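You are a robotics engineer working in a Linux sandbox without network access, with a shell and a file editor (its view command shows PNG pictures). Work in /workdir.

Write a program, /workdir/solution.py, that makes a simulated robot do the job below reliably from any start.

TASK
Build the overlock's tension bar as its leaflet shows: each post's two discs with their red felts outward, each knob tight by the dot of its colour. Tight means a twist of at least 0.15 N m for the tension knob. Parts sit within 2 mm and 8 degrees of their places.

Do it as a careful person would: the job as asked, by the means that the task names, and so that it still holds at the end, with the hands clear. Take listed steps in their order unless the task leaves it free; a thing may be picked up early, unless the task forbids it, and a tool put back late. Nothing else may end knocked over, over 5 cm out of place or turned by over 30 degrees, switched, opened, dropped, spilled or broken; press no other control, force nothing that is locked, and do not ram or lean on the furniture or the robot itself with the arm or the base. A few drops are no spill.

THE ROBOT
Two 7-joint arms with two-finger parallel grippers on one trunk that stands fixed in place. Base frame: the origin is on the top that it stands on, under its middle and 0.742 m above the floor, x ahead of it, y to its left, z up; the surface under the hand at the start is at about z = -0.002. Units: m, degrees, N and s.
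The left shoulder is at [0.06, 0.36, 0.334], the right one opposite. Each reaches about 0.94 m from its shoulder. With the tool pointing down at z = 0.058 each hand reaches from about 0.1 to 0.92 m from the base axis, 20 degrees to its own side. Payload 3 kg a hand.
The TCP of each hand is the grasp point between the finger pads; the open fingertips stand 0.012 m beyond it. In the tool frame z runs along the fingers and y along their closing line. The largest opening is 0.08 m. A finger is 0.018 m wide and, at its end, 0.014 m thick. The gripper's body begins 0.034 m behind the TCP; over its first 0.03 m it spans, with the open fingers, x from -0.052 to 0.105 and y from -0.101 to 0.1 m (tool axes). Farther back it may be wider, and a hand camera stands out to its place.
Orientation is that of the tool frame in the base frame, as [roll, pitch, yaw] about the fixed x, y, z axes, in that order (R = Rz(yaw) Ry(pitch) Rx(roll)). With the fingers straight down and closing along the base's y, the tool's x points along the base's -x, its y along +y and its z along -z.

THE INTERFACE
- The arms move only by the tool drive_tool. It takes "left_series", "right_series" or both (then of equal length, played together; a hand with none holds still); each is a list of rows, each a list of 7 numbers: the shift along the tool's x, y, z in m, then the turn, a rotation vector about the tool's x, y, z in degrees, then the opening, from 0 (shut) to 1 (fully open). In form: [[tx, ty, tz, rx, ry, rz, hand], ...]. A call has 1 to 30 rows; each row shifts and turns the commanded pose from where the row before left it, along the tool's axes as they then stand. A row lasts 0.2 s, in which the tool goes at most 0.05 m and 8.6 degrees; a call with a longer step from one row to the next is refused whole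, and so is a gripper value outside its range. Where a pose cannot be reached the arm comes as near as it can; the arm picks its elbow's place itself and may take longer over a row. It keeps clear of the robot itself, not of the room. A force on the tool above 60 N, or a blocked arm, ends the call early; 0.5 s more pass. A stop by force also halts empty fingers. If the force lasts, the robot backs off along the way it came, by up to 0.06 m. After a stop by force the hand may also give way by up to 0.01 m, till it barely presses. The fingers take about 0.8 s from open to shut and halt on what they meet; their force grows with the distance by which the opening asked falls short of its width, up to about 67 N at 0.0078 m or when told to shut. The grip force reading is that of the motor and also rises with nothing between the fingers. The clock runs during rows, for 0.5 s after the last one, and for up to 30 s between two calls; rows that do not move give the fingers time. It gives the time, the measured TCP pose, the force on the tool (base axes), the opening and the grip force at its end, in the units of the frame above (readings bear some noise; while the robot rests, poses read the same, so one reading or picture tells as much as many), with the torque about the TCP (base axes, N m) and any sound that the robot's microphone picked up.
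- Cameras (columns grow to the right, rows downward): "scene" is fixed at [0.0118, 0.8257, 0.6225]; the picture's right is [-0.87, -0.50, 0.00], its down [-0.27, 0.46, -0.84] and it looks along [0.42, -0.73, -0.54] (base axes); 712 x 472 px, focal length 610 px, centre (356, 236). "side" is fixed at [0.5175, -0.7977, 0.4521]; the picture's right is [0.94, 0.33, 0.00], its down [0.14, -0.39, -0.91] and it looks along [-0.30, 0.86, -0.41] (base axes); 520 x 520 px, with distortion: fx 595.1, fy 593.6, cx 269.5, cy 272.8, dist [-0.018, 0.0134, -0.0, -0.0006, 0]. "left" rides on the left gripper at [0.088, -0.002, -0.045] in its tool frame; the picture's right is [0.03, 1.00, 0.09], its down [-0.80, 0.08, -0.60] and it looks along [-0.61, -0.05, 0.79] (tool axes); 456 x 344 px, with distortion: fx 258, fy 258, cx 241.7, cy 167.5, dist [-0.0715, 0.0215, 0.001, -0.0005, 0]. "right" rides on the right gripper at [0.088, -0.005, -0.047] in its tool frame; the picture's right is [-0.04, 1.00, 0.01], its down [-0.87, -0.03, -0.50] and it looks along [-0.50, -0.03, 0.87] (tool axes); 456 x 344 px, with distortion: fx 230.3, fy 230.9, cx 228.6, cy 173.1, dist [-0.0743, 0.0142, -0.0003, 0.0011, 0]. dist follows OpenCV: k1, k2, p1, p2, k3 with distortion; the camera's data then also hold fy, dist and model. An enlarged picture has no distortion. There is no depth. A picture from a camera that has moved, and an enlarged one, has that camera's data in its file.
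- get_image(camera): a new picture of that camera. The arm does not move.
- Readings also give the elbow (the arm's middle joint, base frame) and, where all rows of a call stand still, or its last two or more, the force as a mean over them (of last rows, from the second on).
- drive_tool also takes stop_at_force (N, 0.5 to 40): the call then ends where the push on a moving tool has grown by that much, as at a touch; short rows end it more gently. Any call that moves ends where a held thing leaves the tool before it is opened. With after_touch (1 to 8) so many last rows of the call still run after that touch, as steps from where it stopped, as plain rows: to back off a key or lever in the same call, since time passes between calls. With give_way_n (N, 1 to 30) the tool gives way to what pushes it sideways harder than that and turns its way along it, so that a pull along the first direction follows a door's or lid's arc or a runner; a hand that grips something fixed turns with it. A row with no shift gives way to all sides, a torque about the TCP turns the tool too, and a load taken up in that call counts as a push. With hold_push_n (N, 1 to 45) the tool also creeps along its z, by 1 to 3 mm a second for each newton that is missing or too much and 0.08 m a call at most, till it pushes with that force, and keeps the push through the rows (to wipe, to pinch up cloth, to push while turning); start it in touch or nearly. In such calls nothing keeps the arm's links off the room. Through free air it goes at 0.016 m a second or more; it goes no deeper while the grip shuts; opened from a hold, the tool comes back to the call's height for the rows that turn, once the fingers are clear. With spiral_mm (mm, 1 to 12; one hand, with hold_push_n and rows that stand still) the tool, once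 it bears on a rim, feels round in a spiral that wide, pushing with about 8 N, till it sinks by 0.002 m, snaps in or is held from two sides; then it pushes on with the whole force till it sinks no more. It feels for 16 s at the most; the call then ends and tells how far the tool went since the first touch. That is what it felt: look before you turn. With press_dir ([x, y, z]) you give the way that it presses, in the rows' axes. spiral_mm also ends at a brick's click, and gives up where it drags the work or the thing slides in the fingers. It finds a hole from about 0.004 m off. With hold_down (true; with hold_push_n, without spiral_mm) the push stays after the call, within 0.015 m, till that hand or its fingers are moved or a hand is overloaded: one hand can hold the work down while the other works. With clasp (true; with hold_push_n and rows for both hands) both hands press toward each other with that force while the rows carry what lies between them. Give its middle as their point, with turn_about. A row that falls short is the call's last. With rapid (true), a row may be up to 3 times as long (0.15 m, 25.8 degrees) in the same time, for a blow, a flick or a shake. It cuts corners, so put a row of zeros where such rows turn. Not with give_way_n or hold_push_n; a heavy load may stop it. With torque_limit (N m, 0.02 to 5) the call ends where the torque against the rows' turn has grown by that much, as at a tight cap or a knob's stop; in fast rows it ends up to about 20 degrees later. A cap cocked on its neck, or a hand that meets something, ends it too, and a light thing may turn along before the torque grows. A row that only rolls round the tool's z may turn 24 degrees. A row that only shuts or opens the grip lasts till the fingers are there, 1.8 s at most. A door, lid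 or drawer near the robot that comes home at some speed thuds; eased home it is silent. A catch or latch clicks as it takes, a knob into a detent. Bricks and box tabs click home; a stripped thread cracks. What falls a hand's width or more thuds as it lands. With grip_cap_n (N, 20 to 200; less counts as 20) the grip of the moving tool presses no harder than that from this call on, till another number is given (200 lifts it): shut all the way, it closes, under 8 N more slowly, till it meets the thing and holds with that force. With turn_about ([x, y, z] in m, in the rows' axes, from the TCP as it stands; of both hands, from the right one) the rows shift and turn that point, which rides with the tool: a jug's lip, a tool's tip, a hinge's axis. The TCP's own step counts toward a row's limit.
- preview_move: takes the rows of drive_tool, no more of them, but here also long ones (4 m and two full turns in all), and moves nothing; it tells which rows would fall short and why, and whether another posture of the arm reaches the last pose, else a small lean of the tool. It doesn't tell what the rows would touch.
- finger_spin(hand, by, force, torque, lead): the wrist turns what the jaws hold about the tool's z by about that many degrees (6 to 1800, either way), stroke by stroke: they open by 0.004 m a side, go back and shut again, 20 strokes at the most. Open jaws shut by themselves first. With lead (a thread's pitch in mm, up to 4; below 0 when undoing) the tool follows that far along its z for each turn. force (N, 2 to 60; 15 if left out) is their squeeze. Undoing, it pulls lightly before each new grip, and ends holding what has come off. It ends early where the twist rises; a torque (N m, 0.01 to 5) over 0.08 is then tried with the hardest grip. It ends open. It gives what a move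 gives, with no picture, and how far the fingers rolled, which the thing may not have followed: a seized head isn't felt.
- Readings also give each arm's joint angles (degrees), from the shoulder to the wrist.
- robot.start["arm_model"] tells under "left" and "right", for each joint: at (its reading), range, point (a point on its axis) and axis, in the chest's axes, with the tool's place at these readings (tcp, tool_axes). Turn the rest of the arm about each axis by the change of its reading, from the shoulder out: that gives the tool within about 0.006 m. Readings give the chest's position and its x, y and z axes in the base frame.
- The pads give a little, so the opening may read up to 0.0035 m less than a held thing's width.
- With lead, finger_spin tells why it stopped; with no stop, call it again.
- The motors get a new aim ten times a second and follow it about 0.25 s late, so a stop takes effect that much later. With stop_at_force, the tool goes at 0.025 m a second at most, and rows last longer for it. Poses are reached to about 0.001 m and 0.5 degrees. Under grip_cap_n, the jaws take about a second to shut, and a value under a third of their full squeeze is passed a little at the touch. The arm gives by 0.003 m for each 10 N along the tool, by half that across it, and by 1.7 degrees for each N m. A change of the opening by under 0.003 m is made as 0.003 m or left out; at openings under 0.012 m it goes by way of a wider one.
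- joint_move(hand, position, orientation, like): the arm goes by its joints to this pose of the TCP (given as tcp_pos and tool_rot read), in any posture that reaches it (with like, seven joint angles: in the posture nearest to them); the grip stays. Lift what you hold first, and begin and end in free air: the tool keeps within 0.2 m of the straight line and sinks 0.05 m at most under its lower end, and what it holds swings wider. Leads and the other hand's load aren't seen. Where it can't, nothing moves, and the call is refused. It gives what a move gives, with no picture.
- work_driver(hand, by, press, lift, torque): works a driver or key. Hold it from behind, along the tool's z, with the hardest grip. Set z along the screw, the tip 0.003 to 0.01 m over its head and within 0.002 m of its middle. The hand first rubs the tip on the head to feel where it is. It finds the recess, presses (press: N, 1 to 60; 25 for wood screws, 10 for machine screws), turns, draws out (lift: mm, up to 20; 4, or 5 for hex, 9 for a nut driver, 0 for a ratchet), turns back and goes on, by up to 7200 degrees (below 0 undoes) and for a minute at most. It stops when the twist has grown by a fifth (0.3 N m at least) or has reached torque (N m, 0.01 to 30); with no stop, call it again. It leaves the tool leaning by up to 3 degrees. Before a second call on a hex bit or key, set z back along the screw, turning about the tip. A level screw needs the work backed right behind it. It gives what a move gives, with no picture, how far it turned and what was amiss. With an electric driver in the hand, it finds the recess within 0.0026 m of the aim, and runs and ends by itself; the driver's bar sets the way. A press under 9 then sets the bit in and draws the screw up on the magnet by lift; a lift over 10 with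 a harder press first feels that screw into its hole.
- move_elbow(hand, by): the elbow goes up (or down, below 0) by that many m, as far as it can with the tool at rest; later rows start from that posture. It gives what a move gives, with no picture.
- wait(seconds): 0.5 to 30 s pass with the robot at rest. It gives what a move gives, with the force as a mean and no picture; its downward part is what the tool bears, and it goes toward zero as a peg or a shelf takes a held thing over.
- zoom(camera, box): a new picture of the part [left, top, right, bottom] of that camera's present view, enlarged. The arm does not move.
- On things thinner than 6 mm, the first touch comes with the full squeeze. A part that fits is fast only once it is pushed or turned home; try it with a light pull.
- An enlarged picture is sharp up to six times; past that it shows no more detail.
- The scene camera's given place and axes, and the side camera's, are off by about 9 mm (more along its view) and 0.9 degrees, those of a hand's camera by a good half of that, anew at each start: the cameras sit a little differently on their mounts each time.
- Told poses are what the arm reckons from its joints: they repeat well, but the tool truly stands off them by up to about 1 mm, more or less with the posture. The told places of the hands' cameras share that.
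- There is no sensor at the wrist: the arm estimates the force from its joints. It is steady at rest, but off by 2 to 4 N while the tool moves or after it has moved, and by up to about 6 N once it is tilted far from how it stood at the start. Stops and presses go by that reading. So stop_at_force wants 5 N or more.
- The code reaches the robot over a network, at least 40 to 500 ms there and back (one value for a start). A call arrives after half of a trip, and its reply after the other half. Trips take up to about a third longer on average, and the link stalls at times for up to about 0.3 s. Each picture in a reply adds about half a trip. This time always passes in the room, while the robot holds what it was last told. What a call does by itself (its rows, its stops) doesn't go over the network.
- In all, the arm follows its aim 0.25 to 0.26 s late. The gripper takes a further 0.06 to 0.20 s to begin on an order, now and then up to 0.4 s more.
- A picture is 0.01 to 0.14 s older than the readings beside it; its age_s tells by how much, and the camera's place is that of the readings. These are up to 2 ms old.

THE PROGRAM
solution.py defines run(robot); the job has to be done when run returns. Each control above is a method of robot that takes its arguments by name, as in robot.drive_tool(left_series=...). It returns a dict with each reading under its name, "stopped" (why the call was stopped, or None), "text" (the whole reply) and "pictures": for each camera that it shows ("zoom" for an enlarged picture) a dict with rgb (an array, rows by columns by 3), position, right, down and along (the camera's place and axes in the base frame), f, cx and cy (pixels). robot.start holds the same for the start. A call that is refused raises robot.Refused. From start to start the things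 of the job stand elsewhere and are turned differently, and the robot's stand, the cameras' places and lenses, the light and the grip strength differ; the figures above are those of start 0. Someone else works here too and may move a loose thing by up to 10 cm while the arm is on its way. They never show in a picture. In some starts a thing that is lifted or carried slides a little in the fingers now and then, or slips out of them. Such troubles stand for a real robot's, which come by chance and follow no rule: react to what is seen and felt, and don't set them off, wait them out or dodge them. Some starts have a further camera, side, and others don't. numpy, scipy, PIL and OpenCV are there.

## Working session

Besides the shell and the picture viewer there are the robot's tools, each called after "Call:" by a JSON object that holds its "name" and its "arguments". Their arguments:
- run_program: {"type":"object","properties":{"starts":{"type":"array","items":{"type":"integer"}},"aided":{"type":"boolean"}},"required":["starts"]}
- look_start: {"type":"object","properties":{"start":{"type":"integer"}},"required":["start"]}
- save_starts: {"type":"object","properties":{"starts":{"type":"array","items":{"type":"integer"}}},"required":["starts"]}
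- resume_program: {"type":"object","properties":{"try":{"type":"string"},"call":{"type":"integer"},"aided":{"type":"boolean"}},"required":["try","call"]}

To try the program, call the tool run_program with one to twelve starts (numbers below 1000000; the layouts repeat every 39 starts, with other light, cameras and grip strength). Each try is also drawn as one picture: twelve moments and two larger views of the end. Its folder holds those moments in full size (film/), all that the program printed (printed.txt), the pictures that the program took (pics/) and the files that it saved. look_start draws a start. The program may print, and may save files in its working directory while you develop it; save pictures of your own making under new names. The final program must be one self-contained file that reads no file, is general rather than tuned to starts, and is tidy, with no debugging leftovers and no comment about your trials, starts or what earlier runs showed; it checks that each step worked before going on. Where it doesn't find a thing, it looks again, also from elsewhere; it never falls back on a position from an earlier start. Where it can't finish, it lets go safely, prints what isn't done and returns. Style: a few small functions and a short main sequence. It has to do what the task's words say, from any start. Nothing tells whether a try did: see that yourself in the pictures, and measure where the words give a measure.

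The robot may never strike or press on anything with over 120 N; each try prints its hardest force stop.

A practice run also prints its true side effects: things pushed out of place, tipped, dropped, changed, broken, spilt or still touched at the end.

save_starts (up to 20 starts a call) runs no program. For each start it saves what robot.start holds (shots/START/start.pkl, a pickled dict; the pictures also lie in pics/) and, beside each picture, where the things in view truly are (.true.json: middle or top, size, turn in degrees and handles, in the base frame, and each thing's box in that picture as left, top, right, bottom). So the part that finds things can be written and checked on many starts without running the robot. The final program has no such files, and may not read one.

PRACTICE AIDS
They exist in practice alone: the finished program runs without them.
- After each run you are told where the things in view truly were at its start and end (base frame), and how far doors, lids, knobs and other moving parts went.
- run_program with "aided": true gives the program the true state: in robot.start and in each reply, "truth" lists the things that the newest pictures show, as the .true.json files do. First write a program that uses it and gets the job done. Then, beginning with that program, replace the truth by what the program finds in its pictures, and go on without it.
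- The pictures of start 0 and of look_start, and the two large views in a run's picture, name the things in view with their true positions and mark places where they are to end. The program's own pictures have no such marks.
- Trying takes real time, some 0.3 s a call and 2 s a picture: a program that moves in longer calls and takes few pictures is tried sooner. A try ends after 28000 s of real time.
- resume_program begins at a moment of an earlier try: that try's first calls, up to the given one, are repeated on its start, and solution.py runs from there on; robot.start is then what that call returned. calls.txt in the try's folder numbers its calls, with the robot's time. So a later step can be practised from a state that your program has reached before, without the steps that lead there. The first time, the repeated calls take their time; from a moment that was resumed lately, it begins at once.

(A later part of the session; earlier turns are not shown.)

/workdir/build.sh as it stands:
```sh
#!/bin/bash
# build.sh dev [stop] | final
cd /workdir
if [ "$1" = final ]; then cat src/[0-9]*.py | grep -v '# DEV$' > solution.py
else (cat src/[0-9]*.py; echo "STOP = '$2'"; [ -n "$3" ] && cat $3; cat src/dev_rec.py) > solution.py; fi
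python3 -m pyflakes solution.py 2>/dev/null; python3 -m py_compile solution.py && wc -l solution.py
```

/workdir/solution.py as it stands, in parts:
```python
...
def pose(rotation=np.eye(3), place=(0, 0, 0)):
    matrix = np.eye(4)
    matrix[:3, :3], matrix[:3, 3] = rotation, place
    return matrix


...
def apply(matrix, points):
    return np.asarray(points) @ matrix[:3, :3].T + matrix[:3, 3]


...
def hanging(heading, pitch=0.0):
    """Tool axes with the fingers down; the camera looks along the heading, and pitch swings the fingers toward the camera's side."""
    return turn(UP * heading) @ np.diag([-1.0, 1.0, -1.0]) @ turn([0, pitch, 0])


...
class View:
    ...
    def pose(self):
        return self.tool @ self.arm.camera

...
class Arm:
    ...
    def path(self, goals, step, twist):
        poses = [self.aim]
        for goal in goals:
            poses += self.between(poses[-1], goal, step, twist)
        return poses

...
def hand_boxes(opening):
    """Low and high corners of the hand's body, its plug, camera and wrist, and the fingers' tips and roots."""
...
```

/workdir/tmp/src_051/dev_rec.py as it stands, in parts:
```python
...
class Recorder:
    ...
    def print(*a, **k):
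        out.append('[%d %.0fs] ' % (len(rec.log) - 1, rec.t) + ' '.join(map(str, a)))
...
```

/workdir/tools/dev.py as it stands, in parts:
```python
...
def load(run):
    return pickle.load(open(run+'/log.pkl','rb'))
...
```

```bash
cd /workdir && cat src/30_shapes.py src/20_edges.py src/dev_rec.py tmp/exp_rand.py; cat tools/drops.sh tools/tail.sh tools/ed.py
```

```text
# ---------------------------------------------------------------- the shapes of the things (sizes in mm)

class Round:
    """A part that is round about its z axis: its profile (z, radius), its circular edges (radius, z, play),
    and the least score at which a fit counts as a sight of it."""

    def __init__(self, profile, rings, least, flank_play=None):
        self.profile, self.rings, self.least, self.flank_play = np.array(profile, float), np.array(rings), least, flank_play
        self.radius, self.half = self.profile[:, 1].max() * MM, self.profile[-1, 0] * MM
        circles = [ring(radius, z, int(20 + 3.7 * radius)) for radius, z, _ in rings]
        self.edges = np.concatenate(circles)
        self.play = np.repeat([play for *_, play in rings], [len(circle) for circle in circles])

    @cached_property
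    def flipped(self):
        other = Round(self.profile[::-1] * [-1, 1], self.rings * [1, -1, 1], self.least, self.flank_play)
        other.flipped = self
        return other

    def silhouette(self, eye):
        """Where the line of sight grazes a cylinder's flank, or a dome."""
        if self.flank_play:
            side, end = unit(np.cross(eye, UP)) * self.radius / MM, UP * (self.half / MM - 1)
            count = int(9 * length(unit(eye)[:2]) ** 2)
            return np.concatenate([line(side - end, side + end, count), line(-side - end, end - side, count)])
        circle = ring(1, 0, 70)
        pick = (abs(eye[2]) * self.profile[:, 1] - np.sign(eye[2]) * np.outer(circle[:, 0] @ eye, self.profile[:, 0])).argmax(1)
        z, radius = self.profile[pick].T
        return (circle * radius[:, None, None] + UP * z[:, None, None])[radius * MM < self.radius]

    def outline(self, view, placed):
        """The edges that a view can see, in the part's frame, and the play of each point."""
        eye = apply(inverse(placed), view.eye) / MM
        points = self.edges[:, :1]
        toward = points + unit(eye - points) * np.array([[0.4], [1], [2], [4], [8]])
        free = np.all(length(toward[..., :2]) > np.interp(toward[..., 2], *self.profile.T, 0, 0), 1)
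        grazed = self.silhouette(eye)
        edges = np.concatenate([self.edges[free], grazed]) * MM
        play = np.r_[self.play[free], [self.flank_play or 0.1] * len(grazed)]
        seen = view.sees(apply(placed, edges[:, 0]))
        return edges[seen], play[seen]


FELT_UP = Round([(-2, 7.5), (-1.5, 10), (-0.35, 12), (0.9, 13.4), (2, 13.4)],
                [(11.47, 2.05, 0.15), (4.43, 2.1, 0.15), (3.27, 2, 0.15), (13.43, 2, 0.15), (13.43, 0.9, 0.2), (3.27, -2.08, 0.06)], 0.56)
DOME_UP = FELT_UP.flipped
SPRING = Round([(-8, 8.9), (8, 8.9)],
               [(radius, z * end, play) for end in (-1, 1) for radius, z, play in [(8.95, 8, 0.1), (3.24, 8, 0.1), (8.95, 6, 0.2)]], 0.58, 0.7)
KNOB = Round([(-9, 13.1), (9, 13.1)], [(7.45, 9.5, 0.15), (13.15, 9, 0.4), (13.15, -8.8, 0.4), (3.3, -9, 0.3)], 0.66, 0.4)

COLOURS = ("yellow", "red", "green", "blue")
POSTS = np.array([[x, 0, 38.3] for x in (-93, -31, 31, 93)]) * MM
FEET = POSTS * [1, 1, 0]
DOTS = FEET - [0, 27 * MM, 0]
BLOCK = np.array([[-128, -43, -30], [128, 35, -2]]) * MM
BAR_TOP, BOSS, BOARD = 22 * MM, 8 * MM, 8 * MM


class BarShape:
    """The bar's dots and the ends of its posts; its frame lies on its top, midway between the posts."""

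    def __init__(self):
        self.stacks = np.full(4, BOSS)

    def outline(self, view, placed):
        eye = apply(inverse(placed), view.eye) / MM
        dots = np.concatenate([ring(7.87, 0, 40, dot / MM) for dot in DOTS])
        for foot, stack in zip(FEET / MM, self.stacks / MM):
            sight = dots[:, :1] + (eye - dots[:, :1]) * np.linspace(8, stack, 8)[:, None] / eye[2]
            dots = dots[length((sight - foot)[..., :2]).min(1) > 14]
        pieces = [dots]
        for top, stack in zip(POSTS / MM, self.stacks / MM):
            if stack < top[2]:
                side = unit(np.cross(eye - top, UP)) * 2.95
                pieces += [ring(2.0, top[2], 24, top)] + [line(top + s - 2 * UP, top + s - 6 * UP, 6) for s in (side, -side)]
        edges = np.concatenate(pieces) * MM
        seen = view.sees(apply(placed, edges[:, 0]))
        return edges[seen], np.full(seen.sum(), 0.08)


class FingersShape:
    """Two edges of each finger's pad, in the tool's frame."""

    def outline(self, view, placed):
        y = view.gap / MM / 2
        pad = np.concatenate([line([8.58, y + 9.47, 0.9], [8.58, y + 9.47, 7.9], 12), line([8.58, y + 1.5, 9.92], [8.58, y + 8, 9.92], 12)])
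        edges = np.concatenate([pad, pad * [1, -1, 1]]) * MM
        seen = view.shows(view.project(apply(placed, edges[:, 0])))
        return edges[seen], np.full(seen.sum(), 0.08)


# ---------------------------------------------------------------- fitting outlines to pictures
# An outline is an array [point, 2, 3]: points on a thing's edges, each with a second point just along the edge.

def ring(radius, z=0.0, count=48, middle=(0, 0)):
    angles = np.linspace(0, 2 * np.pi, count, endpoint=False)[:, None] + [0, 1e-3]
    return np.stack([middle[0] + radius * np.cos(angles), middle[1] + radius * np.sin(angles), z + 0 * angles], -1)


def line(start, end, count):
    share = np.linspace(0, 1, count)[:, None, None] + [[0], [1e-3]]
    return np.multiply(start, 1 - share) + np.multiply(end, share)


def edge_pixels(view, outline):
    pixels = view.project(outline)
    return pixels[:, 0], unit(pixels[:, 1] - pixels[:, 0])[:, ::-1] * [1, -1]


@lru_cache(8)
def slopes_of(view, grain):
    """Products of a picture's slopes (across, mixed, down), at a grain of so many pixels."""
    logs = cv2.GaussianBlur(view.logs, (0, 0), 0.6 * grain) * np.float32(grain / 8)
    du, dv = cv2.Sobel(logs, -1, 1, 0), cv2.Sobel(logs, -1, 0, 1)
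    return np.stack([(du * du).sum(2), (du * dv).sum(2), (dv * dv).sum(2)], -1)


def best_shift(view, outline, reach, grain):
    """The shift across the line of sight, within reach, that lays an outline best on the picture's edges."""
    scale = view.scale(outline[:, 0].mean(0))
    steps = np.arange(-int(reach / grain), int(reach / grain) + 1) * grain
    shifts = np.stack(np.meshgrid(steps, steps), -1)
    shifts = shifts[length(shifts) <= reach]
    pixels, normals = edge_pixels(view, outline)
    places = pixels + shifts[:, None] * scale
    uu, uv, vv = np.moveaxis(sample(slopes_of(view, max(round(grain * scale, 1), 0.5)), places), -1, 0)
    across = uu * normals[:, 0] ** 2 + 2 * uv * normals[:, 0] * normals[:, 1] + vv * normals[:, 1] ** 2
    strength = np.sqrt(uu + vv)
    score = ((across / (uu + vv + 1e-9)) ** 6 * strength / (strength + 0.04) * view.shows(places)).mean(1)
    return view.pose[:3, :2] @ shifts[score.argmax()], score.max()


def nearest_edges(view, outline, reach):
    """For each point of an outline: the picture's edge within reach (pixels), the normal, and how sure it is (0 to 1)."""
    pixels, normals = edge_pixels(view, outline)
    if not len(pixels):
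        return pixels, normals, np.zeros(0)
    span = np.clip(reach, 2, 60)[:, None] + 1
    steps = np.arange(-int(2 * span.max()), int(2 * span.max()) + 1) / 2
    places = pixels[:, None] + normals[:, None] * steps[:, None]
    along = (normals[:, ::-1] * [1, -1])[:, None]
    profile = sum(sample(view.logs, places + along * k) for k in (-2, 0, 2)) / 3
    slope = length(ndimage.gaussian_filter1d(profile, 1.5, axis=1, order=1, mode="nearest")) * 2
    before, here, after = slope[:, :-2], slope[:, 1:-1], slope[:, 2:]
    sure = here ** 2 / (here ** 2 + 0.015 ** 2) * (here >= before) * (here > after) * (abs(steps[1:-1]) < span)
    pick = np.arange(len(pixels)), (sure * here ** 0.3 * np.exp(-(steps[1:-1] / span) ** 2)).argmax(1)
    fine = (after - before)[pick] / np.maximum(2 * (2 * here - before - after)[pick], 1e-9)
    found = pixels + normals * (steps[1:-1][pick[1]] + np.clip(fine, -1, 1) / 2)[:, None]
    return found, normals, sure[pick] * view.shows(found, 3)


def misses(view, outline, edges):
    """Distances in pixels from an outline's points to their edges."""
    return ((view.project(outline[:, 0]) - edges[0]) * edges[1]).sum(1)


def jacobian(function, at):
    value = function(at)
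    return value, np.array([(function(at + step) - value) / 1e-3 for step in np.eye(len(at)) * 1e-3]).T


class Match:
    """A shape's outline paired with the edges near it in one view."""

    def __init__(self, shape, guess, view, reach):
        self.view = view
        self.outline, play = shape.outline(view, guess)
        scale = view.scale(guess[:3, 3]) * MM
        self.edges = nearest_edges(view, apply(guess, self.outline), np.maximum(reach, 1.5 * play) * scale)
        self.noise = np.hypot(play * scale, 0.5)
        self.limit = np.maximum(self.noise, reach * scale / 3)

    def errors(self, guess):
        return misses(self.view, apply(guess, self.outline), self.edges)

    def weights(self, errors):
        return self.edges[2] / self.noise / np.sqrt(1 + (errors / self.limit) ** 2)

    def agreement(self, guess):
        return self.edges[2] / (1 + (self.errors(guess) / self.noise / 1.5) ** 4)


def fit(shape, guess, views, spread, change=np.zeros(6), reaches=(0.8, 0.6, 0.5, 0.4, 0.35, 0.35)):
    """The pose near a guess (spread: six sigmas, mm and degrees) that suits the views best, and how well (0 to 1)."""
    for reach in reaches:
        matches = [Match(shape, nudged(guess, change), view, reach) for view in views]
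        for _ in range(2):
            normal, pull = np.diag(1.0 / np.square(spread)), change / np.square(spread)
            for match in matches:
                errors, slopes = jacobian(lambda c: match.errors(nudged(guess, c)), change)
                weighted = slopes.T * match.weights(errors) ** 2 / 4
                normal, pull = normal + weighted @ slopes, pull + weighted @ errors
            change = change - np.linalg.solve(normal, pull)
    agreement = np.concatenate([match.agreement(nudged(guess, change)) for match in matches])
    return nudged(guess, change), agreement.sum() / max(len(agreement), 30)


def best(fits):
    return max(fits, key=lambda found: found[1])


def catch(shape, guess, view, spread, reach=5 * MM, depths=(0, -1.5, 1.5, -3, 3)):
    """Like fit, for one view and a guess that may be some millimetres off."""
    outline = apply(guess, shape.outline(view, guess)[0])
    if len(outline) < 10:
        return guess, 0.0
    shift = best_shift(view, outline, reach, max(reach / 14, 0.3 * MM))[0]
    ray = unit(guess[:3, 3] + shift - view.eye)
    weighted = ray / np.square(spread[:3])
    shift -= ray * (weighted @ shift) / (weighted @ ray)
    shifts = [shift + ray * depth * MM for depth in depths]
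    shifts = [s + best_shift(view, outline + s, 1.21 * MM, 0.2 * MM)[0] for s in shifts]
    fits = [fit(shape, guess, [view], spread, np.r_[s / MM, 0, 0, 0]) for s in shifts + [np.zeros(3)]]
    return max(fits, key=lambda found: found[1] - 0.03 * length((found[0] - guess)[:3, 3] / MM / spread[:3]))


import pickle as _pickle, time as _time, traceback as _tb
class Recorder:
    def __init__(s, robot):
        s._r = robot; s.start = robot.start; s.Refused = robot.Refused; s.log = [('start', {}, s._pack(robot.start), None)]; s.tag = None; s.kept = {}; s.truth = robot.start.get('truth'); s.t = 0
    def _pack(s, r):
        r = dict(r); r['pictures'] = {k: dict(v, rgb=cv2.imencode('.jpg', v['rgb'], [cv2.IMWRITE_JPEG_QUALITY, 96, cv2.IMWRITE_JPEG_SAMPLING_FACTOR, cv2.IMWRITE_JPEG_SAMPLING_FACTOR_444])[1].tobytes()) for k, v in r.get('pictures', {}).items()}
        return r
    def __getattr__(s, name):
        f = getattr(s._r, name)
        def call(**kw):
            try: r = f(**kw)
            except s._r.Refused as e:
                s.log.append((name, kw, {'refused': str(e)}, s.tag)); raise
            s.log.append((name, kw, s._pack(r), s.tag)); s.truth = r.get('truth'); s.t = r.get('t', s.t); s.last = r
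            return r
        return call
    def keep(s, key, value): s.kept[key] = value
    def save(s):
        _pickle.dump(s.kept, open('kept.pkl', 'wb'))
        _pickle.dump(s.log, open('log.pkl', 'wb'))
def fmt(P): return '%s ax %s' % ((P[:3, 3] * 1000).round(2), np.degrees(np.arcsin(P[:2, 2])).round(1))
def name(p): return {FELT_UP: 'felt', DOME_UP: 'dome', SPRING: 'spri', KNOB: 'knob'}.get(p.shape, 'bonk')
def extra(r): return " ".join(l for l in r["text"].split("\n") if not l.startswith(("left", "right", "chest", "truth", "t:")))[:300]
def check(bench, part):
    T = [t for t in bench.robot.truth or [] if 'centre' in t]
    if not T: return ''
    t = min(T, key=lambda t: length(t['centre'] - part.place)); d = (part.place - t['centre']) * 1000
    return 'TRUE %s %s %s' % (t['name'], t['tilt'], d.round(1)) if length(d[:2]) < 15 else 'TRUE none'
_run = run
def run(robot):
    np.set_printoptions(precision=4, suppress=True, linewidth=200)
    rec = Recorder(robot); t0 = _time.time()
    import builtins, io
    global print
    out = []
    def print(*a, **k):
        out.append('[%d %.0fs] ' % (len(rec.log) - 1, rec.t) + ' '.join(map(str, a)))
    try: _run(rec)
    except Exception: out.append(_tb.format_exc()); out.append('CRASH ' + out[-1].strip().split('\n')[-1])
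    finally:
        rec.save(); open('out.txt', 'w').write('\n'.join(out) + '\n'); builtins.print('real %.0f s' % (_time.time() - t0), out[-1][:100] if out else '')

_move, _mount, _S = Arm.move, mount, {'rng': np.random.default_rng(), 'left': None}
def _dropping_move(self, *goals, step=0.04, **options):
    bench = _S.get('bench')
    if not bench or not bench.held or bench.arm is not self or options or _S['left'] is None or self.opening > 0 or length((goals[-1] - self.aim)[:3, 3]) < 0.02:
        return _move(self, *goals, step=step, **options)
    rows = self.rows([*goals, goals[-1]], step, 8)[:26]
    if _S['left'] >= len(rows):
        _S['left'] -= len(rows)
        return _move(self, *goals, step=step, **options)
    k, _S['left'] = _S['left'], None
    rows = (rows + [[0] * 7] * 3)[:k + 3]
    for row in rows[k:]: row[6] = (self.gap + 0.012) / FULL_GAP
    self.read(self.robot.drive_tool(**{f"{self.side}_series": rows}), resync=True)
    print("X DROP", bench.held.kind, self.place)
    _move(self, self.aim)
    return "the held thing left the tool"
Arm.move = _dropping_move
def run(robot):
    bench = _S['bench'] = Bench(robot); survey(bench); rng = _S['rng']
    for arm in bench.arms:
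        with suppress(Trouble): slide_board(bench, arm.base)
    for step in leaflet_steps():
        if step[1] is tighten: continue
        _S['left'] = int(rng.integers(3, 24)) if rng.random() < 0.6 else None
        try: persist(bench, *step)
        except Trouble as e:
            print("X FAIL", e)
            with suppress(Trouble): persist(bench, "X leave", leave)
    persist(bench, "X leave", leave); print("END")
#!/bin/bash
for r in runs/$1*; do echo "== $r"; grep -E "\] (X |DRAG |the [a-z]* (disc|spring|knob))" $r/out.txt | sed -E 's/^\[([0-9]+) [0-9]+s\] /\1 /; s/DRAG \[.*\] \[[^]]*\] (-?[0-9]+\.[0-9]).*/D\1/; s/the [a-z]* (disc|spring|knob) on the [a-z]* post:? //; s/something keeps the fingers from it/keeps/; s/the fingers did not close on it/noclose/; s/it lies differently/diff/; s/no hand can get there/nohand/; s/it is no longer where it was/gone/; s/it had to be stood upright first/stood/; s/it slipped out of the fingers/slip/; s/X DROP ([a-z ]*) \[.*/@\1/; s/the .* arm stopped:.*(left the tool|out of reach|limit).*/\1/; s/no .* is to be seen/unseen/; s/X FAIL.*/FAIL/' | grep -v "left the tool" | cut -c1-50 | awk '{k=$0; sub(/^[0-9]+ /,"",k); if (k==p && k !~ /@/) {printf "+"} else printf "|%s",$0; p=k}' | sed -E 's/\|([0-9]* @)/\n\1/g' | awk '/\|/{print; next} NF{n++} END{print n+0, "plain"}'; done
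#!/bin/bash
# tail.sh RUN from to : the log without routine lines
awk -v a=$2 -v b=$3 '{n=substr($1,2)+0} n>=a && n<=b && !/creep [1-9]|settle|bar \[.*yaw|   down|   seen|stop:/ && !(/spot/ && / (0|180) \[/ && !/bonk/) && !(/held/ && p) {print} {if (/held/) p=1; else if (/gap|MOUNT/) p=0}' $1/out.txt | sed 's/ on bar.*//; s/  */ /g' | cut -c1-${4:-120}
class F:
    def __init__(s,n):
        import glob; s.p=glob.glob('/workdir/src/'+n+'*')[0]; s.s=open(s.p).read()
    def rep(s,a,b):
        assert s.s.count(a)>=1,(s.p,a); s.s=s.s.replace(a,b); open(s.p,'w').write(s.s); return s
    def span(s,a,b,new):
        i=s.s.index(a); j=s.s.index(b,i+1) if b else len(s.s); s.s=s.s[:i]+new+s.s[j:]; open(s.p,'w').write(s.s); return s
```

```bash
cd /workdir && ls -d runs/053* && tools/tail.sh runs/053_start2 740 800 170; grep -n "stop:" runs/053_start2/out.txt | cut -c1-220 | tail -20
```

```text
runs/053_start11
runs/053_start132
runs/053_start14
runs/053_start16
runs/053_start18
runs/053_start2
runs/053_start20
runs/053_start22
runs/053_start25
runs/053_start4
runs/053_start7
runs/053_start9
[742 1131s] spot spring spri [ 366.63 -194.87 6.12] ax [-8.8 -8.1] 0.60 TRUE none
[769 1181s] spot blue knob knob [344.71 334.28 7.78] ax [ 0.1 -1.2] 0.90 TRUE none
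[773 1181s] option left cost 23.4 (best 23.4) reach 0.37 lean 0 room -4.2 [ 0.3699 -57.0496 0.021 -150. ]
[776 1193s] the upper disc on the green post: the left arm stopped: stopped in row 5 (left hand): the force on the tool passed its limit at 133 N (the readings are from a
[778 1197s] MOUNT disc 2 felt
[791 1219s] spot spring spri [ 450.54 -164.5 5.82] ax [-18.5 11.8] 0.69 TRUE none
304:[553 839s]    stop: stopped in row 3 (right hand): the force on the tool changed by as much as was asked; the commanded pose now lies on the row's line, as far along as t [235.8  71.3  69.3] [ 36.9  20.1  27.2 141.7 
306:[555 841s]    stop: stopped in row 2 (right hand): the force on the tool changed by as much as was asked; the commanded pose now lies on the row's line, as far along as t [235.8  71.3  69.3] [ 36.9  20.1  27.2 141.7 
317:[565 853s]    stop: stopped in row 2 (right hand): the force on the tool changed by as much as was asked; the commanded pose now lies on the row's line, as far along as t [236.4  71.3  69.3] [ 37.4  20.   26.6 141.9 
319:[567 855s]    stop: stopped in row 2 (right hand): the force on the tool changed by as much as was asked; the commanded pose now lies on the row's line, as far along as t [236.3  71.2  69.4] [ 37.3  20.   26.7 141.9 
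335:[595 902s]    stop: stopped in row 5 (right hand): the force on the tool changed by as much as was asked; the commanded pose now lies on the row's line, as far along as t [262.   50.   40.1] [ 40.2  23.2  18.7 143.  
343:[603 916s]    stop: stopped in row 5 (right hand): the force on the tool changed by as much as was asked; the commanded pose now lies on the row's line, as far along as t [261.4  51.5  44.1] [ 48.9  21.5  12.1 143.5 
365:[663 1019s]    stop: stopped in row 6 (left hand): the force on the tool changed by as much as was asked; the commanded pose now lies on the row's line, as far along as th [260.5  49.   40.2] [ 26.1  16.5  22.  157.1
385:[719 1108s]    stop: stopped in row 7 (right hand): the force on the tool changed by as much as was asked; the commanded pose now lies on the row's line, as far along as t [ 361.8 -132.7   14.4] [ 36.4  20.6   0.3 15
408:[776 1193s]    stop: stopped in row 5 (left hand): the force on the tool passed its limit at 133 N (the readings are from after the stop); the commanded pose is now the me [258.   48.6  66.3] [ 33.9   9.   19.9 160.4
426:[832 1283s]    stop: stopped in row 6 (right hand): the force on the tool changed by as much as was asked; the commanded pose now lies on the row's line, as far along as t [ 363.5 -131.8   28. ] [ 39.9  17.7  -1.4 15
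435:[841 1304s]    stop: stopped in row 6 (right hand): the force on the tool changed by as much as was asked; the commanded pose now lies on the row's line, as far along as t [260.9  50.6  40.1] [ 52.4  21.9   9.2 143.7
443:[850 1326s]    stop: stopped in row 6 (left hand): the force on the tool changed by as much as was asked; the commanded pose now lies on the row's line, as far along as th [260.6  49.7  40.3] [ 33.7  15.6  15.8 158.1
464:[911 1420s]    stop: stopped in row 3 (right hand): the force on the tool changed by as much as was asked; the commanded pose now lies on the row's line, as far along as t [259.8  49.1  47. ] [ 53.7  21.1   3.9 147.9
485:[970 1517s]    stop: stopped in row 6 (right hand): the force on the tool changed by as much as was asked; the commanded pose now lies on the row's line, as far along as t [ 362.6 -132.1   14.4] [ 32.3  20.8   1.6 15
516:[1058 1673s]    stop: stopped in row 6 (left hand): the force on the tool changed by as much as was asked; the commanded pose now lies on the row's line, as far along as th [340.  112.9   7.6] [  59.9   23.5   -9.1  
518:[1059 1674s]    stop: stopped in row 2 (left hand): the force on the tool passed its limit at 64 N (the readings are from after the stop); the commanded pose is now the mea [340.2 112.9  11.3] [  60.1   22.8   -9.3  
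542:[1123 1787s]    stop: stopped in row 4 (right hand): the force on the tool changed by as much as was asked; the commanded pose now lies on the row's line, as far along as t [260.   52.3  44.1] [  38.1   23.    21.2  
583:[1247 1997s]    stop: stopped in row 6 (right hand): the force on the tool changed by as much as was asked; the commanded pose now lies on the row's line, as far along as t [342.3 111.1   6.5] [ 39.9  37.2  16.5 122.
810:[1750 2764s]    stop: stopped in row 3 (right hand): the force on the tool changed by as much as was asked; the commanded pose now lies on the row's line, as far along as t [172.   86.9  75. ] [  16.7   31.6   53.8  
888:[1890 2992s]    stop: stopped in row 4 (right hand): the force on the tool changed by as much as was asked; the commanded pose now lies on the row's line, as far along as t [354.2  53.9  73.4] [ 45.   21.2   8.6 135.
```

```bash
cd /workdir && cat runs/05[0-3]*/out.txt | grep "option" | sed -E 's/.*cost ([0-9.]+) .*room (-?[0-9.]+).*/\1 \2/' | python3 -c "
import sys,numpy as np
a=np.array([list(map(float,l.split())) for l in sys.stdin])
print(len(a))
for lo,hi in [(-99,-6),(-6,-4),(-4,-2),(-2,-1),(-1,0),(0,1),(1,2),(2,4),(4,99)]:
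    m=(a[:,1]>=lo)&(a[:,1]<hi); print(lo,hi,m.sum())
"; grep -h "option" runs/051*/out.txt | awk '{for(i=1;i<=NF;i++) if($i=="room" && $(i+1)<1) print}' | head -30
```

```text
1596
-99 -6 0
-6 -4 21
-4 -2 27
-2 -1 8
-1 0 11
0 1 7
1 2 20
2 4 95
4 99 1407
[430 572s]   option left cost 14.8 (best 14.8) reach 0.56 lean 0 room -1.8 [  0.5587 -68.9086   0.0043 -90.    ]
[463 643s]   option right cost 17.5 (best 17.5) reach 0.28 lean 0 room -1.8 [  0.2808  44.6357  -0.0027 270.    ]
[534 744s]   option left cost 17.8 (best 17.8) reach 0.56 lean 0 room -1.5 [  0.5601 -69.086   -0.0014 -90.    ]
[602 839s]   option left cost 23.3 (best 23.3) reach 0.49 lean 0 room -4.1 [  0.4911 -63.6593   0.0203 -90.    ]
[647 915s]   option left cost 14.9 (best 14.9) reach 0.56 lean 0 room -1.8 [  0.56   -69.0628  -0.0011 -90.    ]
[664 954s]   option right cost 19.3 (best 19.3) reach 0.28 lean 0 room -2.2 [  0.2807  44.6951  -0.0026 270.    ]
[721 1018s]   option left cost 13.4 (best 13.4) reach 0.56 lean 0 room -1.5 [   0.5584  -68.9105    0.0047 -150.    ]
[779 1093s]   option left cost 17.0 (best 17.0) reach 0.56 lean 0 room -1.9 [   0.5585  -68.9079    0.0043 -150.    ]
[842 1188s]   option right cost 14.6 (best 14.6) reach 0.28 lean 0 room -0.9 [  0.2829  44.7029   0.0052 210.    ]
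[899 1254s]   option left cost 16.9 (best 16.9) reach 0.56 lean 20 room -0.6 [  0.5583 -69.1005   0.0063  15.    ]
[955 1327s]   option left cost 16.1 (best 16.1) reach 0.56 lean 0 room -1.1 [  0.5584 -68.8978   0.0051 -90.    ]
[1011 1398s]   option left cost 15.6 (best 15.6) reach 0.56 lean 0 room -1.0 [   0.5583  -68.9069    0.0052 -150.    ]
[1071 1489s]   option right cost 16.5 (best 16.5) reach 0.28 lean 0 room -0.9 [  0.2829  44.7015   0.0052 210.    ]
[1134 1574s]   option right cost 17.0 (best 17.0) reach 0.28 lean 0 room -1.1 [  0.2827  44.695    0.0051 270.    ]
[1191 1635s]   option left cost 17.7 (best 17.7) reach 0.56 lean 0 room -1.0 [  0.5583 -68.9137   0.0052 -90.    ]
```

```bash
cd /workdir && tools/drops.sh 053 2>&1 | grep -E "==|FAIL" | cut -c1-420; grep -h LEAF runs/053_start{16,25,4}/out.txt
```

```text
== runs/053_start11
509 @black spring|516 this is a white spring|536 gone+++++++++|746 FAIL
== runs/053_start132
== runs/053_start14
798 @white spring|861 keeps++++++++++|1365 nohand|1367 FAIL|1415 gone
== runs/053_start16
437 @disc|491 keeps+|508 D21.8|575 limit|635 keeps|698 D21.8|762 limit|764 FAIL|773 keeps+|790 D21.7|857 keeps+|979 D22.1|1045 keeps|1106 limit|1166 D21.7|1231 limit|1233 FAIL
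1372 @yellow knob|1391 nohand++++++++++|1843 FAIL
== runs/053_start18
== runs/053_start2
723 @disc|776 limit|832 keeps|834 FAIL|841 keeps+|854 nohand|911 keeps
1545 @spring|1577 stood|1582 diff|1599 gone+|1633 FAIL
== runs/053_start20
649 @white spring|751 stood|756 diff|776 stood|781 diff|801 stood|806 diff|830 stood|835 diff|857 stood|862 diff|883 stood|885 FAIL
== runs/053_start22
483 @disc|499 diff|548 keeps+|561 nohand|617 limit|679 keeps|736 nohand|798 keeps|800 FAIL
== runs/053_start25
709 @spring|716 nohand+|771 this is a white spring+|854 nohand|908 this is a white spring|939 diff+|1002 this is a white spring|1004 FAIL
1159 @red knob|1185 nohand++++++++++|1669 FAIL
== runs/053_start4
1196 @green knob|1224 nohand++++++++++|1663 FAIL
== runs/053_start7
== runs/053_start9
[36 38s] LEAF (array([-0.8634, -0.0679,  0.5   ]), np.float64(-0.3918008359029903))
[91 100s] LEAF (array([-0.8639, -0.0604,  0.5   ]), np.float64(-0.3907927423236855))
[36 30s] LEAF (array([-0.8627, -0.0755,  0.5   ]), np.float64(-0.40133374952992334))
[91 77s] LEAF (array([-0.8627, -0.0755,  0.5   ]), np.float64(-0.4015080670672443))
[36 42s] LEAF (array([-0.8471, -0.1801,  0.5   ]), np.float64(-0.446073942185191))
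[90 111s] LEAF (array([-0.8455, -0.1874,  0.5   ]), np.float64(-0.4474251219076579))
```

```bash
cd /workdir && cat tools/multi.py; cat tools/show.py | head -40
```

```text
import sys; sys.path.insert(0,'/workdir/tools')
from dev import *
ims=[]; pre=sys.argv[1]
for a in sys.argv[2:]:
    s,ix=a.split(':'); log=load(f'/workdir/runs/{pre}_start{s}')
    for i in map(int,ix.split(',')):
        while log[i][0]!='zoom': i-=1
        ims.append(bgr(cv2.resize(pic(log[i])['rgb'],(360,270)),f'{s}:{i}'))
mont(ims,'/workdir/tmp/a.png',min(4,len(ims)))
import sys; sys.path.insert(0,'/workdir/tools')
from dev import *
log=load(sys.argv[1]); ix=[]
for a in sys.argv[2:]:
    ix+=list(range(int(a.split('-')[0]),int(a.split('-')[-1])+1))
ims=[bgr(cv2.resize(pic(log[i])['rgb'],(400,300)),i) for i in ix if i<len(log) and log[i][0]=='zoom']
mont(ims,'/workdir/tmp/a.png',min(4,len(ims)))
```

```bash
cd /workdir && tools/tail.sh runs/053_start16 1372 1395 150; echo; tools/tail.sh runs/053_start25 709 720 150; echo;  tools/tail.sh runs/053_start25 1159 1186 150; echo; tools/tail.sh runs/053_start4 1196 1225 150; echo; tools/tail.sh runs/053_start14 798 925 150; echo; tools/tail.sh runs/053_start20 720 810 150
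```

```text
[1372 2152s] X DROP yellow knob [0.3528 0.0055 0.1163]
[1375 2156s] MOUNT yellow knob 0 knob
[1376 2156s] option right cost 0.0 (best 0.0) reach 0.52 lean 0 room 20.6 [ 0.5232 67.1095 0.0607 105. ]
[1381 2160s] on post None [ 0.8 -1.01 46.35] ax [-0.2 -0.7] 0.46
[1388 2173s] spot yellow knob knob [409.3 14.57 6.6 ] ax [-66.2 23.8] 0.96 TRUE tension knob 90 [-0.7 1.6 3.6]
[1391 2173s] the yellow knob on the yellow post: no hand can get there
[1393 2182s] MOUNT yellow knob 0 knob
[1395 2187s] option right cost 0.2 (best 0.2) reach 0.52 lean 0 room 20.7 [ 0.5245 66.992 0.0609 150. ]

[709 924s] X DROP spring [ 0.3124 -0.1479 0.1898]
[712 928s] MOUNT black spring 1 spri
[715 931s] spot spring spri [ 462.54 -162.45 -2.62] ax [ -0.2 -89.5] 0.90 TRUE needle spring 90 [ 0.5 0.6 -1.6]
[716 931s] the black spring on the red post: no hand can get there
[718 935s] MOUNT black spring 1 spri
[718 935s] the black spring on the red post: no hand can get there
[720 937s] MOUNT black spring 1 spri

[1159 1503s] X DROP red knob [ 0.3787 -0.1457 0.115 ]
[1162 1506s] MOUNT red knob 1 knob
[1163 1506s] option right cost 2.5 (best 2.5) reach 0.46 lean 0 room 17.4 [ 0.4574 63.4431 0.0615 105. ]
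[1169 1509s] on post None [-0.04 -0.68 46.91] ax [-0.4 -0.2] 0.23
[1182 1533s] spot spring spri [ 468.99 -165.82 -1.64] ax [ 3.5 -86.4] 0.89 TRUE needle spring 90 [ 1. 0.2 -0.6]
[1183 1533s] spot red knob knob [ 458.14 -119.07 5.77] ax [-64.2 25.8] 0.97 TRUE tension knob 90 [0.1 0.9 2.8]
[1185 1533s] the red knob on the red post: no hand can get there

[1196 2065s] X DROP green knob [0.2982 0.045 0.1153]
[1199 2070s] MOUNT green knob 2 knob
[1200 2070s] option right cost 3.7 (best 3.7) reach 0.43 lean 0 room 20.6 [ 0.4277 58.1695 0.0648 105. ]
[1206 2074s] on post None [ 0.87 0.31 47.47] ax [-2.5 0.5] 0.50
[1224 2106s] spot green knob knob [521.39 -26.16 8.61] ax [38.5 51.5] 0.91 TRUE tension knob 90 [-1.6 -1.2 1.6]
[1224 2106s] the green knob on the green post: no hand can get there

[798 1003s] X DROP white spring [ 0.1868 -0.0975 0.0947]
[801 1008s] MOUNT white spring 2 spri
[802 1008s] option left cost 1.9 (best 1.9) reach 0.47 lean 0 room 21.2 [ 0.4748 -74.5945 0.0684 -135. ]
[808 1011s] on post white spring [-2.37 4.41 23.41] ax [-0.6 -1. ] 0.32
[809 1011s] option left cost 0.6 (best 0.6) reach 0.65 lean 0 room 9.8 [ 0.6544 -68.6925 0.0313 -105. ]
[813 1016s] part [ 297.27 -250.51 13.3 ] ax [-0.2 0.1] TRUE looper spring 0 [ 0.3 -0.5 -0.7]
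[815 1020s] creep 0 [-0.67 0.51 0. ]
[816 1022s] gap 16.0 [ 73. 44.8 -4.4 100.6 5.4 34.9 -39.3]
[818 1024s] held [ 0.84 -0.02 10.93] ax [ 0.2 -0. ] 0.84
[819 1024s] option left cost 1.3 (best 1.3) reach 0.48 lean 0 room 10.5 [ 0.4756 -74.5709 0.0571 -43.527 ]
[839 1042s] on post white spring [ 0.77 -0.4 25.03] ax [ 0.1 -0.3] 0.83
[839 1042s] MOUNT white spring 3 spri
[855 1066s] option left cost 21.8 (best 21.8) reach 0.42 lean 10 room -3.2 [ 0.4056 -80.2384 0.0232 -195. ]
[859 1075s] part [124.66 -37.84 6.26] ax [ 0.1 -0.1] TRUE looper spring 0 [0.7 0.2 0.3]
[861 1078s] creep 0 [ 0.16 -0. 15.23]
[861 1078s] the white spring on the blue post: something keeps the fingers from it
[863 1081s] MOUNT white spring 3 spri
[866 1087s] option left cost 28.2 (best 28.2) reach 0.40 lean 0 room -4.9 [ 0.4032 -80.7714 0.0178 -225. ]
[870 1094s] part [124.31 -37.72 5.74] ax [-0.1 -0. ] TRUE looper spring 0 [ 0.3 0.3 -0.3]
[872 1097s] creep 0 [ 0.29 -0.58 14.66]
[872 1097s] the white spring on the blue post: something keeps the fingers from it
[874 1101s] MOUNT white spring 3 spri
[875 1101s] option left cost 29.7 (best 29.7) reach 0.40 lean 10 room -5.0 [ 0.4028 -80.5124 0.018 -165. ]
[879 1106s] part [124.26 -37.75 5.41] ax [-0. 0.] TRUE looper spring 0 [ 0.3 0.2 -0.6]
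[880 1108s] the white spring on the blue post: something keeps the fingers from it
[882 1112s] MOUNT white spring 3 spri
[902 1147s] spot blue knob knob [ 351.15 -267.54 15.55] ax [ 0.2 -0.1] 0.96 TRUE none

[733 906s] spot spring spri [345.12 47.55 22.17] ax [77.4 12.6] 0.80 TRUE looper spring 90 [0.1 0.6 0.2]
[734 906s] option left cost 19.1 (best 19.1) reach 0.45 lean 12 room 1.9 [ 0.4235 -47.4388 0.029 -167.4291]
[738 934s] part [346.04 47.94 22.68] ax [77.3 12.7] TRUE looper spring 90 [1. 0.9 0.7]
[740 939s] creep 0 [0.14 0.04 0.57]
[741 941s] gap 16.0 [ 26.8 22.1 17.3 145.3 10. 20.5 -133.5]
[743 943s] held [ 0.31 -0.02 7.53] ax [78. -0.3] 0.86
[746 949s] option left cost 13.6 (best 13.6) reach 0.61 lean 24 room 17.9 [ 0.5712 -52.4306 0.0103 -120. ]
[749 959s] creep 0 [-0.15 0.41 0.86]
[751 962s] the white spring on the blue post: it had to be stood upright first
[753 966s] MOUNT white spring 3 spri
[754 966s] option left cost 0.0 (best 0.0) reach 0.57 lean 0 room 9.9 [ 0.5694 -52.1073 0.0159 -90. ]
[756 968s] other spring spri [413.2 -82.35 1.06] ax [29.7 60.3] 0.87 TRUE looper spring 90 [1.2 1.6 1.1]
[756 968s] the white spring on the blue post: it lies differently
[758 971s] MOUNT white spring 3 spri
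[759 971s] option left cost 13.9 (best 13.9) reach 0.60 lean 24 room 14.0 [ 0.5669 -51.6564 0.0075 -119.6686]
[763 977s] part [413.47 -82.52 1.23] ax [29.8 60.2] TRUE looper spring 90 [1.5 1.5 1.2]
[765 981s] creep 0 [-0.49 0.12 0.34]
[766 983s] gap 16.2 [ 36.7 42.8 20.3 109.3 -47.4 51.3 -29.2]
[768 985s] held [-0.4 0.01 7.6 ] ax [-67.1 0.1] 0.92
[771 990s] option left cost 12.4 (best 12.4) reach 0.54 lean 18 room 17.0 [ 0.5569 -75.2001 0.0108 -150. ]
[774 1000s] creep 0 [-0.56 -0.38 0.84]
[776 1003s] the white spring on the blue post: it had to be stood upright first
[778 1007s] MOUNT white spring 3 spri
[779 1007s] option left cost 0.0 (best 0.0) reach 0.56 lean 0 room 25.5 [ 0.5579 -75.5358 0.016 -120. ]
[781 1009s] other white spring spri [ 191.74 -184.67 1.35] ax [59.3 30.7] 0.86 TRUE looper spring 90 [1.7 1.3 1.3]
[781 1009s] the white spring on the blue post: it lies differently
[783 1012s] MOUNT white spring 3 spri
[784 1012s] option left cost 16.8 (best 16.8) reach 0.54 lean 18 room 14.3 [ 0.5595 -76.1967 0.008 -149.2762]
[788 1017s] part [ 191.79 -184.56 0.16] ax [59.4 30.6] TRUE looper spring 90 [1.8 1.4 0.2]
[790 1022s] creep 0 [-0.07 -0.44 0.79]
[791 1023s] gap 16.0 [ 38.2 43.2 31.9 124.1 -11.7 16.7 -75.7]
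[793 1025s] held [ 0.29 -0.02 6.22] ax [70.4 0.1] 0.88
[796 1031s] option left cost 11.7 (best 11.7) reach 0.59 lean 24 room 18.5 [ 0.5531 -54.8417 0.0092 -120. ]
[799 1041s] creep 0 [0.18 0.03 0.89]
[801 1044s] the white spring on the blue post: it had to be stood upright first
[803 1048s] MOUNT white spring 3 spri
[804 1048s] option left cost 0.0 (best 0.0) reach 0.55 lean 0 room 16.2 [ 0.552 -54.5615 0.016 -105. ]
[806 1050s] other spring spri [384.39 -81.6 1.12] ax [-29.4 -60.6] 0.86 TRUE looper spring 90 [1.4 1.4 1.1]
[806 1050s] the white spring on the blue post: it lies differently
[808 1053s] MOUNT white spring 3 spri
[810 1059s] option right cost 15.5 (best 15.5) reach 0.37 lean 18 room 14.0 [ 0.4255 40.5669 0.0078 60.5632]
```

```bash
cd /workdir && ./build.sh dev x >/dev/null && cat tools/dev.py | head -60; python3 -c "
import sys; sys.path.insert(0,'/workdir')
from solution import *
b=hand_boxes(0.026)
for p in range(-42,49,6):
    t=pose(hanging(0,p),[0,0,0])
    c=apply(t,b[:, list(itertools.product((0, 1), repeat=3)), range(3)])
    print(p,(c[...,2].min(1)*1000).round(1), apply(t,[0.088,0,-0.045]).round(3))
"
```

```text
import sys, glob, pickle, re, cv2, numpy as np
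sys.path.insert(0,'/workdir/tools')
from mont import mont
np.set_printoptions(precision=3,suppress=True,linewidth=200)
def load(run):
    return pickle.load(open(run+'/log.pkl','rb'))
def pic(entry,cam='zoom'):
    p=entry[2]['pictures'][cam]; return dict(p,rgb=cv2.imdecode(np.frombuffer(p['rgb'],np.uint8),1))
def start_of(log):
    s=dict(log[0][2]); s['pictures']={k:pic(log[0],k) for k in s['pictures']}; return s
class Stub:
    def __init__(s,log): s.start=start_of(log)
def bgr(im,text=None):
    im=np.ascontiguousarray(im[:,:,::-1]); im=cv2.resize(im,(456,344)) if abs(im.shape[0]-344)>20 and text=='fit' else im
    if text: cv2.putText(im,str(text),(3,22),0,0.7,(0,255,255),2)
    return im
def source(upto='99'):
    return ''.join(open(f).read() for f in sorted(glob.glob('/workdir/src/[0-9]*.py')) if f.split('/')[-1][:2]<=upto)
def module(upto='99'):
    open('/workdir/tmp/sol.py','w').write(source(upto)); sys.path.insert(0,'/workdir/tmp'); import sol; return sol
CAL0={'left':[0.314,-0.074,-0.589,-4.036,-0.079,-5.451,237.184,22.64,19.263,81.303],'right':[-0.101,0.384,-0.291,1.997,2.343,-4.327,236.893,22.243,19.324,81.015]}
def draw(v,pts,im=None,col=(0,255,0),k=1):
    if im is None: im=cv2.resize(bgr(v.rgb),None,fx=k,fy=k,interpolation=cv2.INTER_CUBIC)
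    for p in v.project(pts).reshape(-1,2):
        if np.abs(p).max()<5000: cv2.circle(im,tuple(np.int32(((p+0.5)*k-0.5)*16)),12,col,-1,cv2.LINE_AA,4)
    return im
class FakeArm:
    def __init__(s,log,side,C=np.eye(4)):
        import sol
        s.log,s.side=log,side
        e=[e for e in log if side in e[2].get('pictures',{})][0]
        s.mount=sol.inverse(s.tool(0))@sol.told_pose(e[2]['pictures'][side]); s.camera=s.mount@C
    def reading(s,i):
        while 'left_tcp_pos' not in s.log[i][2]: i-=1
        return s.log[i][2]
    def tool(s,i):
        import sol
        r=s.reading(i); return sol.pose(sol.Rotation.from_euler('xyz',r[s.side+'_tool_rot'],degrees=True).as_matrix(),r[s.side+'_tcp_pos'])
    def view(s,i):
        import sol
        s.gap=s.reading(i)[s.side+'_finger_gap']; return sol.View(pic(s.log[i]),s)
def cal(x):
    import sol
    x=np.array(x); return sol.pose(sol.turn(x[:3]),x[3:6]*0.001)
def fmt(P):
    return '%s ax %s'%((P[:3,3]*1000).round(2),np.degrees(np.arcsin(P[:2,2])).round(1))
-42 [  3.9  46.7 -42.4  33.8 -14.9  -1.4 -14.9  -1.4] [-0.096  0.    -0.025]
-36 [  8.7  46.3 -30.7  44.5 -15.    0.  -15.    0. ] [-0.098  0.    -0.015]
-30 [ 13.4  45.4 -18.6  54.8 -14.9   1.4 -14.9   1.4] [-0.099  0.    -0.005]
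-24 [ 18.   44.1  -6.4  64.4 -14.6   2.8 -14.6   2.8] [-0.099  0.     0.005]
-18 [ 22.4  42.2   6.   73.4 -14.2   4.2 -14.2   4.2] [-0.098  0.     0.016]
-12 [ 26.6  39.9  18.2  81.5 -13.6   5.5 -13.6   5.5] [-0.095  0.     0.026]
-6 [ 30.5  37.2  30.3  88.7 -12.9   6.8 -12.9   6.8] [-0.092  0.     0.036]
0 [ 34.  34.  42.  95. -12.   8. -12.   8.] [-0.088  0.     0.045]
6 [ 30.5  28.4  45.1  88.7 -12.9   6.8 -12.9   6.8] [-0.083  0.     0.054]
12 [ 26.6  22.4  47.7  81.5 -13.6   5.5 -13.6   5.5] [-0.077  0.     0.062]
18 [ 22.4  16.3  49.8  73.4 -14.2   4.2 -14.2   4.2] [-0.07  0.    0.07]
24 [ 18.    9.9  51.4  64.4 -14.6   2.8 -14.6   2.8] [-0.062  0.     0.077]
30 [ 13.4   3.4  52.4  54.8 -14.9   1.4 -14.9   1.4] [-0.054  0.     0.083]
36 [  8.7  -3.1  52.8  44.5 -15.    0.  -15.    0. ] [-0.045  0.     0.088]
42 [  3.9  -9.5  52.6  33.8 -14.9  -1.4 -14.9  -1.4] [-0.035  0.     0.092]
48 [ -1.  -15.9  51.9  22.7 -14.7  -2.8 -14.7  -2.8] [-0.025  0.     0.096]
```

```bash
cd /workdir && python3 -c "
import glob,pickle,numpy as np
c=[]
for f in glob.glob('runs/*/kept.pkl'):
    k=pickle.load(open(f,'rb'))
    for s in ('left','right'):
        if s in k and isinstance(k[s],tuple) and k[s][1] is not None:
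            c.append((abs(np.array(k[s][1])@np.exp(2j*np.pi*np.arange(3)/3)),f.split('/')[1].split('_')[1],s))
d={(b,s):a for a,b,s in c}
print(len(d)); print(sorted([(round(a,2),)+k for k,a in d.items()])[-12:])
"; ls tmp/*.py | tail -30; du -sh runs; df -h /workdir | tail -1
```

```text
120
[(np.float64(0.12), 'start86', 'right'), (np.float64(0.12), 'start88', 'right'), (np.float64(0.13), 'start105', 'left'), (np.float64(0.13), 'start130', 'right'), (np.float64(0.13), 'start19', 'right'), (np.float64(0.13), 'start45', 'left'), (np.float64(0.13), 'start60', 'right'), (np.float64(0.13), 'start64', 'right'), (np.float64(0.15), 'start45', 'right'), (np.float64(0.17), 'start17', 'left'), (np.float64(0.18), 'start26', 'left'), (np.float64(0.2), 'start26', 'right')]
tmp/exp_rand.py
tmp/exp_rel.py
tmp/exp_slide.py
tmp/exp_tight.py
tmp/exp_trunk.py
tmp/exp_twist.py
tmp/f.py
tmp/final_v1.py
tmp/gba.py
tmp/ik.py
tmp/ik2.py
tmp/ik3.py
tmp/lay.py
tmp/pg.py
tmp/sol.py
tmp/spr.py
tmp/spr2.py
tmp/t1.py
tmp/t2.py
tmp/t3.py
tmp/t4.py
tmp/t5.py
tmp/t6.py
tmp/t7.py
tmp/t8.py
tmp/t_kind.py
tmp/t_prev.py
tmp/t_yaw.py
tmp/v.py
tmp/yel.py
12G	runs
/dev/vda        252G   14G   68G  17% /
```

```bash
cd /workdir && ls -lt tmp/*.py | head -5; cat tmp/spr2.py
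```

```text
-rw-r--r-- 1 agent agent   679 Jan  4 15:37 tmp/t8.py
-rw-r--r-- 1 agent agent 72683 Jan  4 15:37 tmp/sol.py
-rw-r--r-- 1 agent agent   972 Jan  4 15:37 tmp/t7.py
-rw-r--r-- 1 agent agent  1475 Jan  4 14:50 tmp/exp_rand.py
-rw-r--r-- 1 agent agent  1541 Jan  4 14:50 tmp/t6.py
import sys; sys.path.insert(0,'tools')
from dev import *
sol=module('70')
num=lambda s:[float(x) for x in re.findall(r'-?\d+\.\d*(?:e-?\d+)?',s)]
R={}; im=np.full((600,1000,3),255,np.uint8)
for k in (0,1):
  for t in np.arange(-2.5,1,0.5):
    y=int(100-t*200); x=int(k*500+350+t*200); cv2.line(im,(0,y),(1000,y),(220,220,220)); cv2.putText(im,str(t),(0,y),0,0.4,0)
    if t>-2: cv2.line(im,(x,0),(x,600),(220,220,220)); cv2.putText(im,str(t),(x,12),0,0.4,0)
for run in sorted(glob.glob('runs/028*')+glob.glob('runs/025*')+['runs/024_start14']):
    log=load(run); kept=pickle.load(open(run+'/kept.pkl','rb')); arms={}
    for s in kept:
        arms[s]=FakeArm(log,s); arms[s].camera,arms[s].white=kept[s]
    for l in open(run+'/out.txt'):
        m=re.match(r'\[(\d+) \d+s\]\s+(spot|seen) (white|black) spring',l)
        if not m: continue
        n=num(l.split('spring',1)[1])
        if n[5]<0.62: continue
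        i=int(m[1]); arm=arms[log[i][1]['camera']]; v=arm.view(i); P=sol.pose(place=np.array(n[:3])/1000)
        T=[t for t in log[i][2]['truth'] if 'spring' in t['name'] and np.linalg.norm((t['centre']-P[:3,3])[:2])<0.01]
        if not T: print('no truth',run,l[:80]); continue
        P=sol.fit(sol.SPRING,P,[v],[1,1,1,3,3,1])[0]
        c=(sol.colour_at(v,P,np.array([0.55,0.67,0.8])*8.9,8,35)-arm.white).mean()
        e=sol.apply(sol.inverse(P),v.eye); th=sol.angle_between(e,sol.UP)
        if th<12: continue
        b=(sol.colour_at(v,P@sol.pose(place=-sol.unit(e*[1,1,0])*0.0018),[0.4,0.8],8)-arm.white).mean(); R.setdefault((m[2],T[0]['name']),[]).append(round(float(b),2))
        cv2.circle(im,(int((m[2]=='seen')*500+350+c*200),int(100-b*200)),3,(0,0,255) if 'looper' in T[0]['name'] else (0,0,0),-1)
cv2.imwrite('tmp/a.png',im)

for k in R: print(k,len(R[k]),sorted(R[k])[:4],sorted(R[k])[-4:])
```

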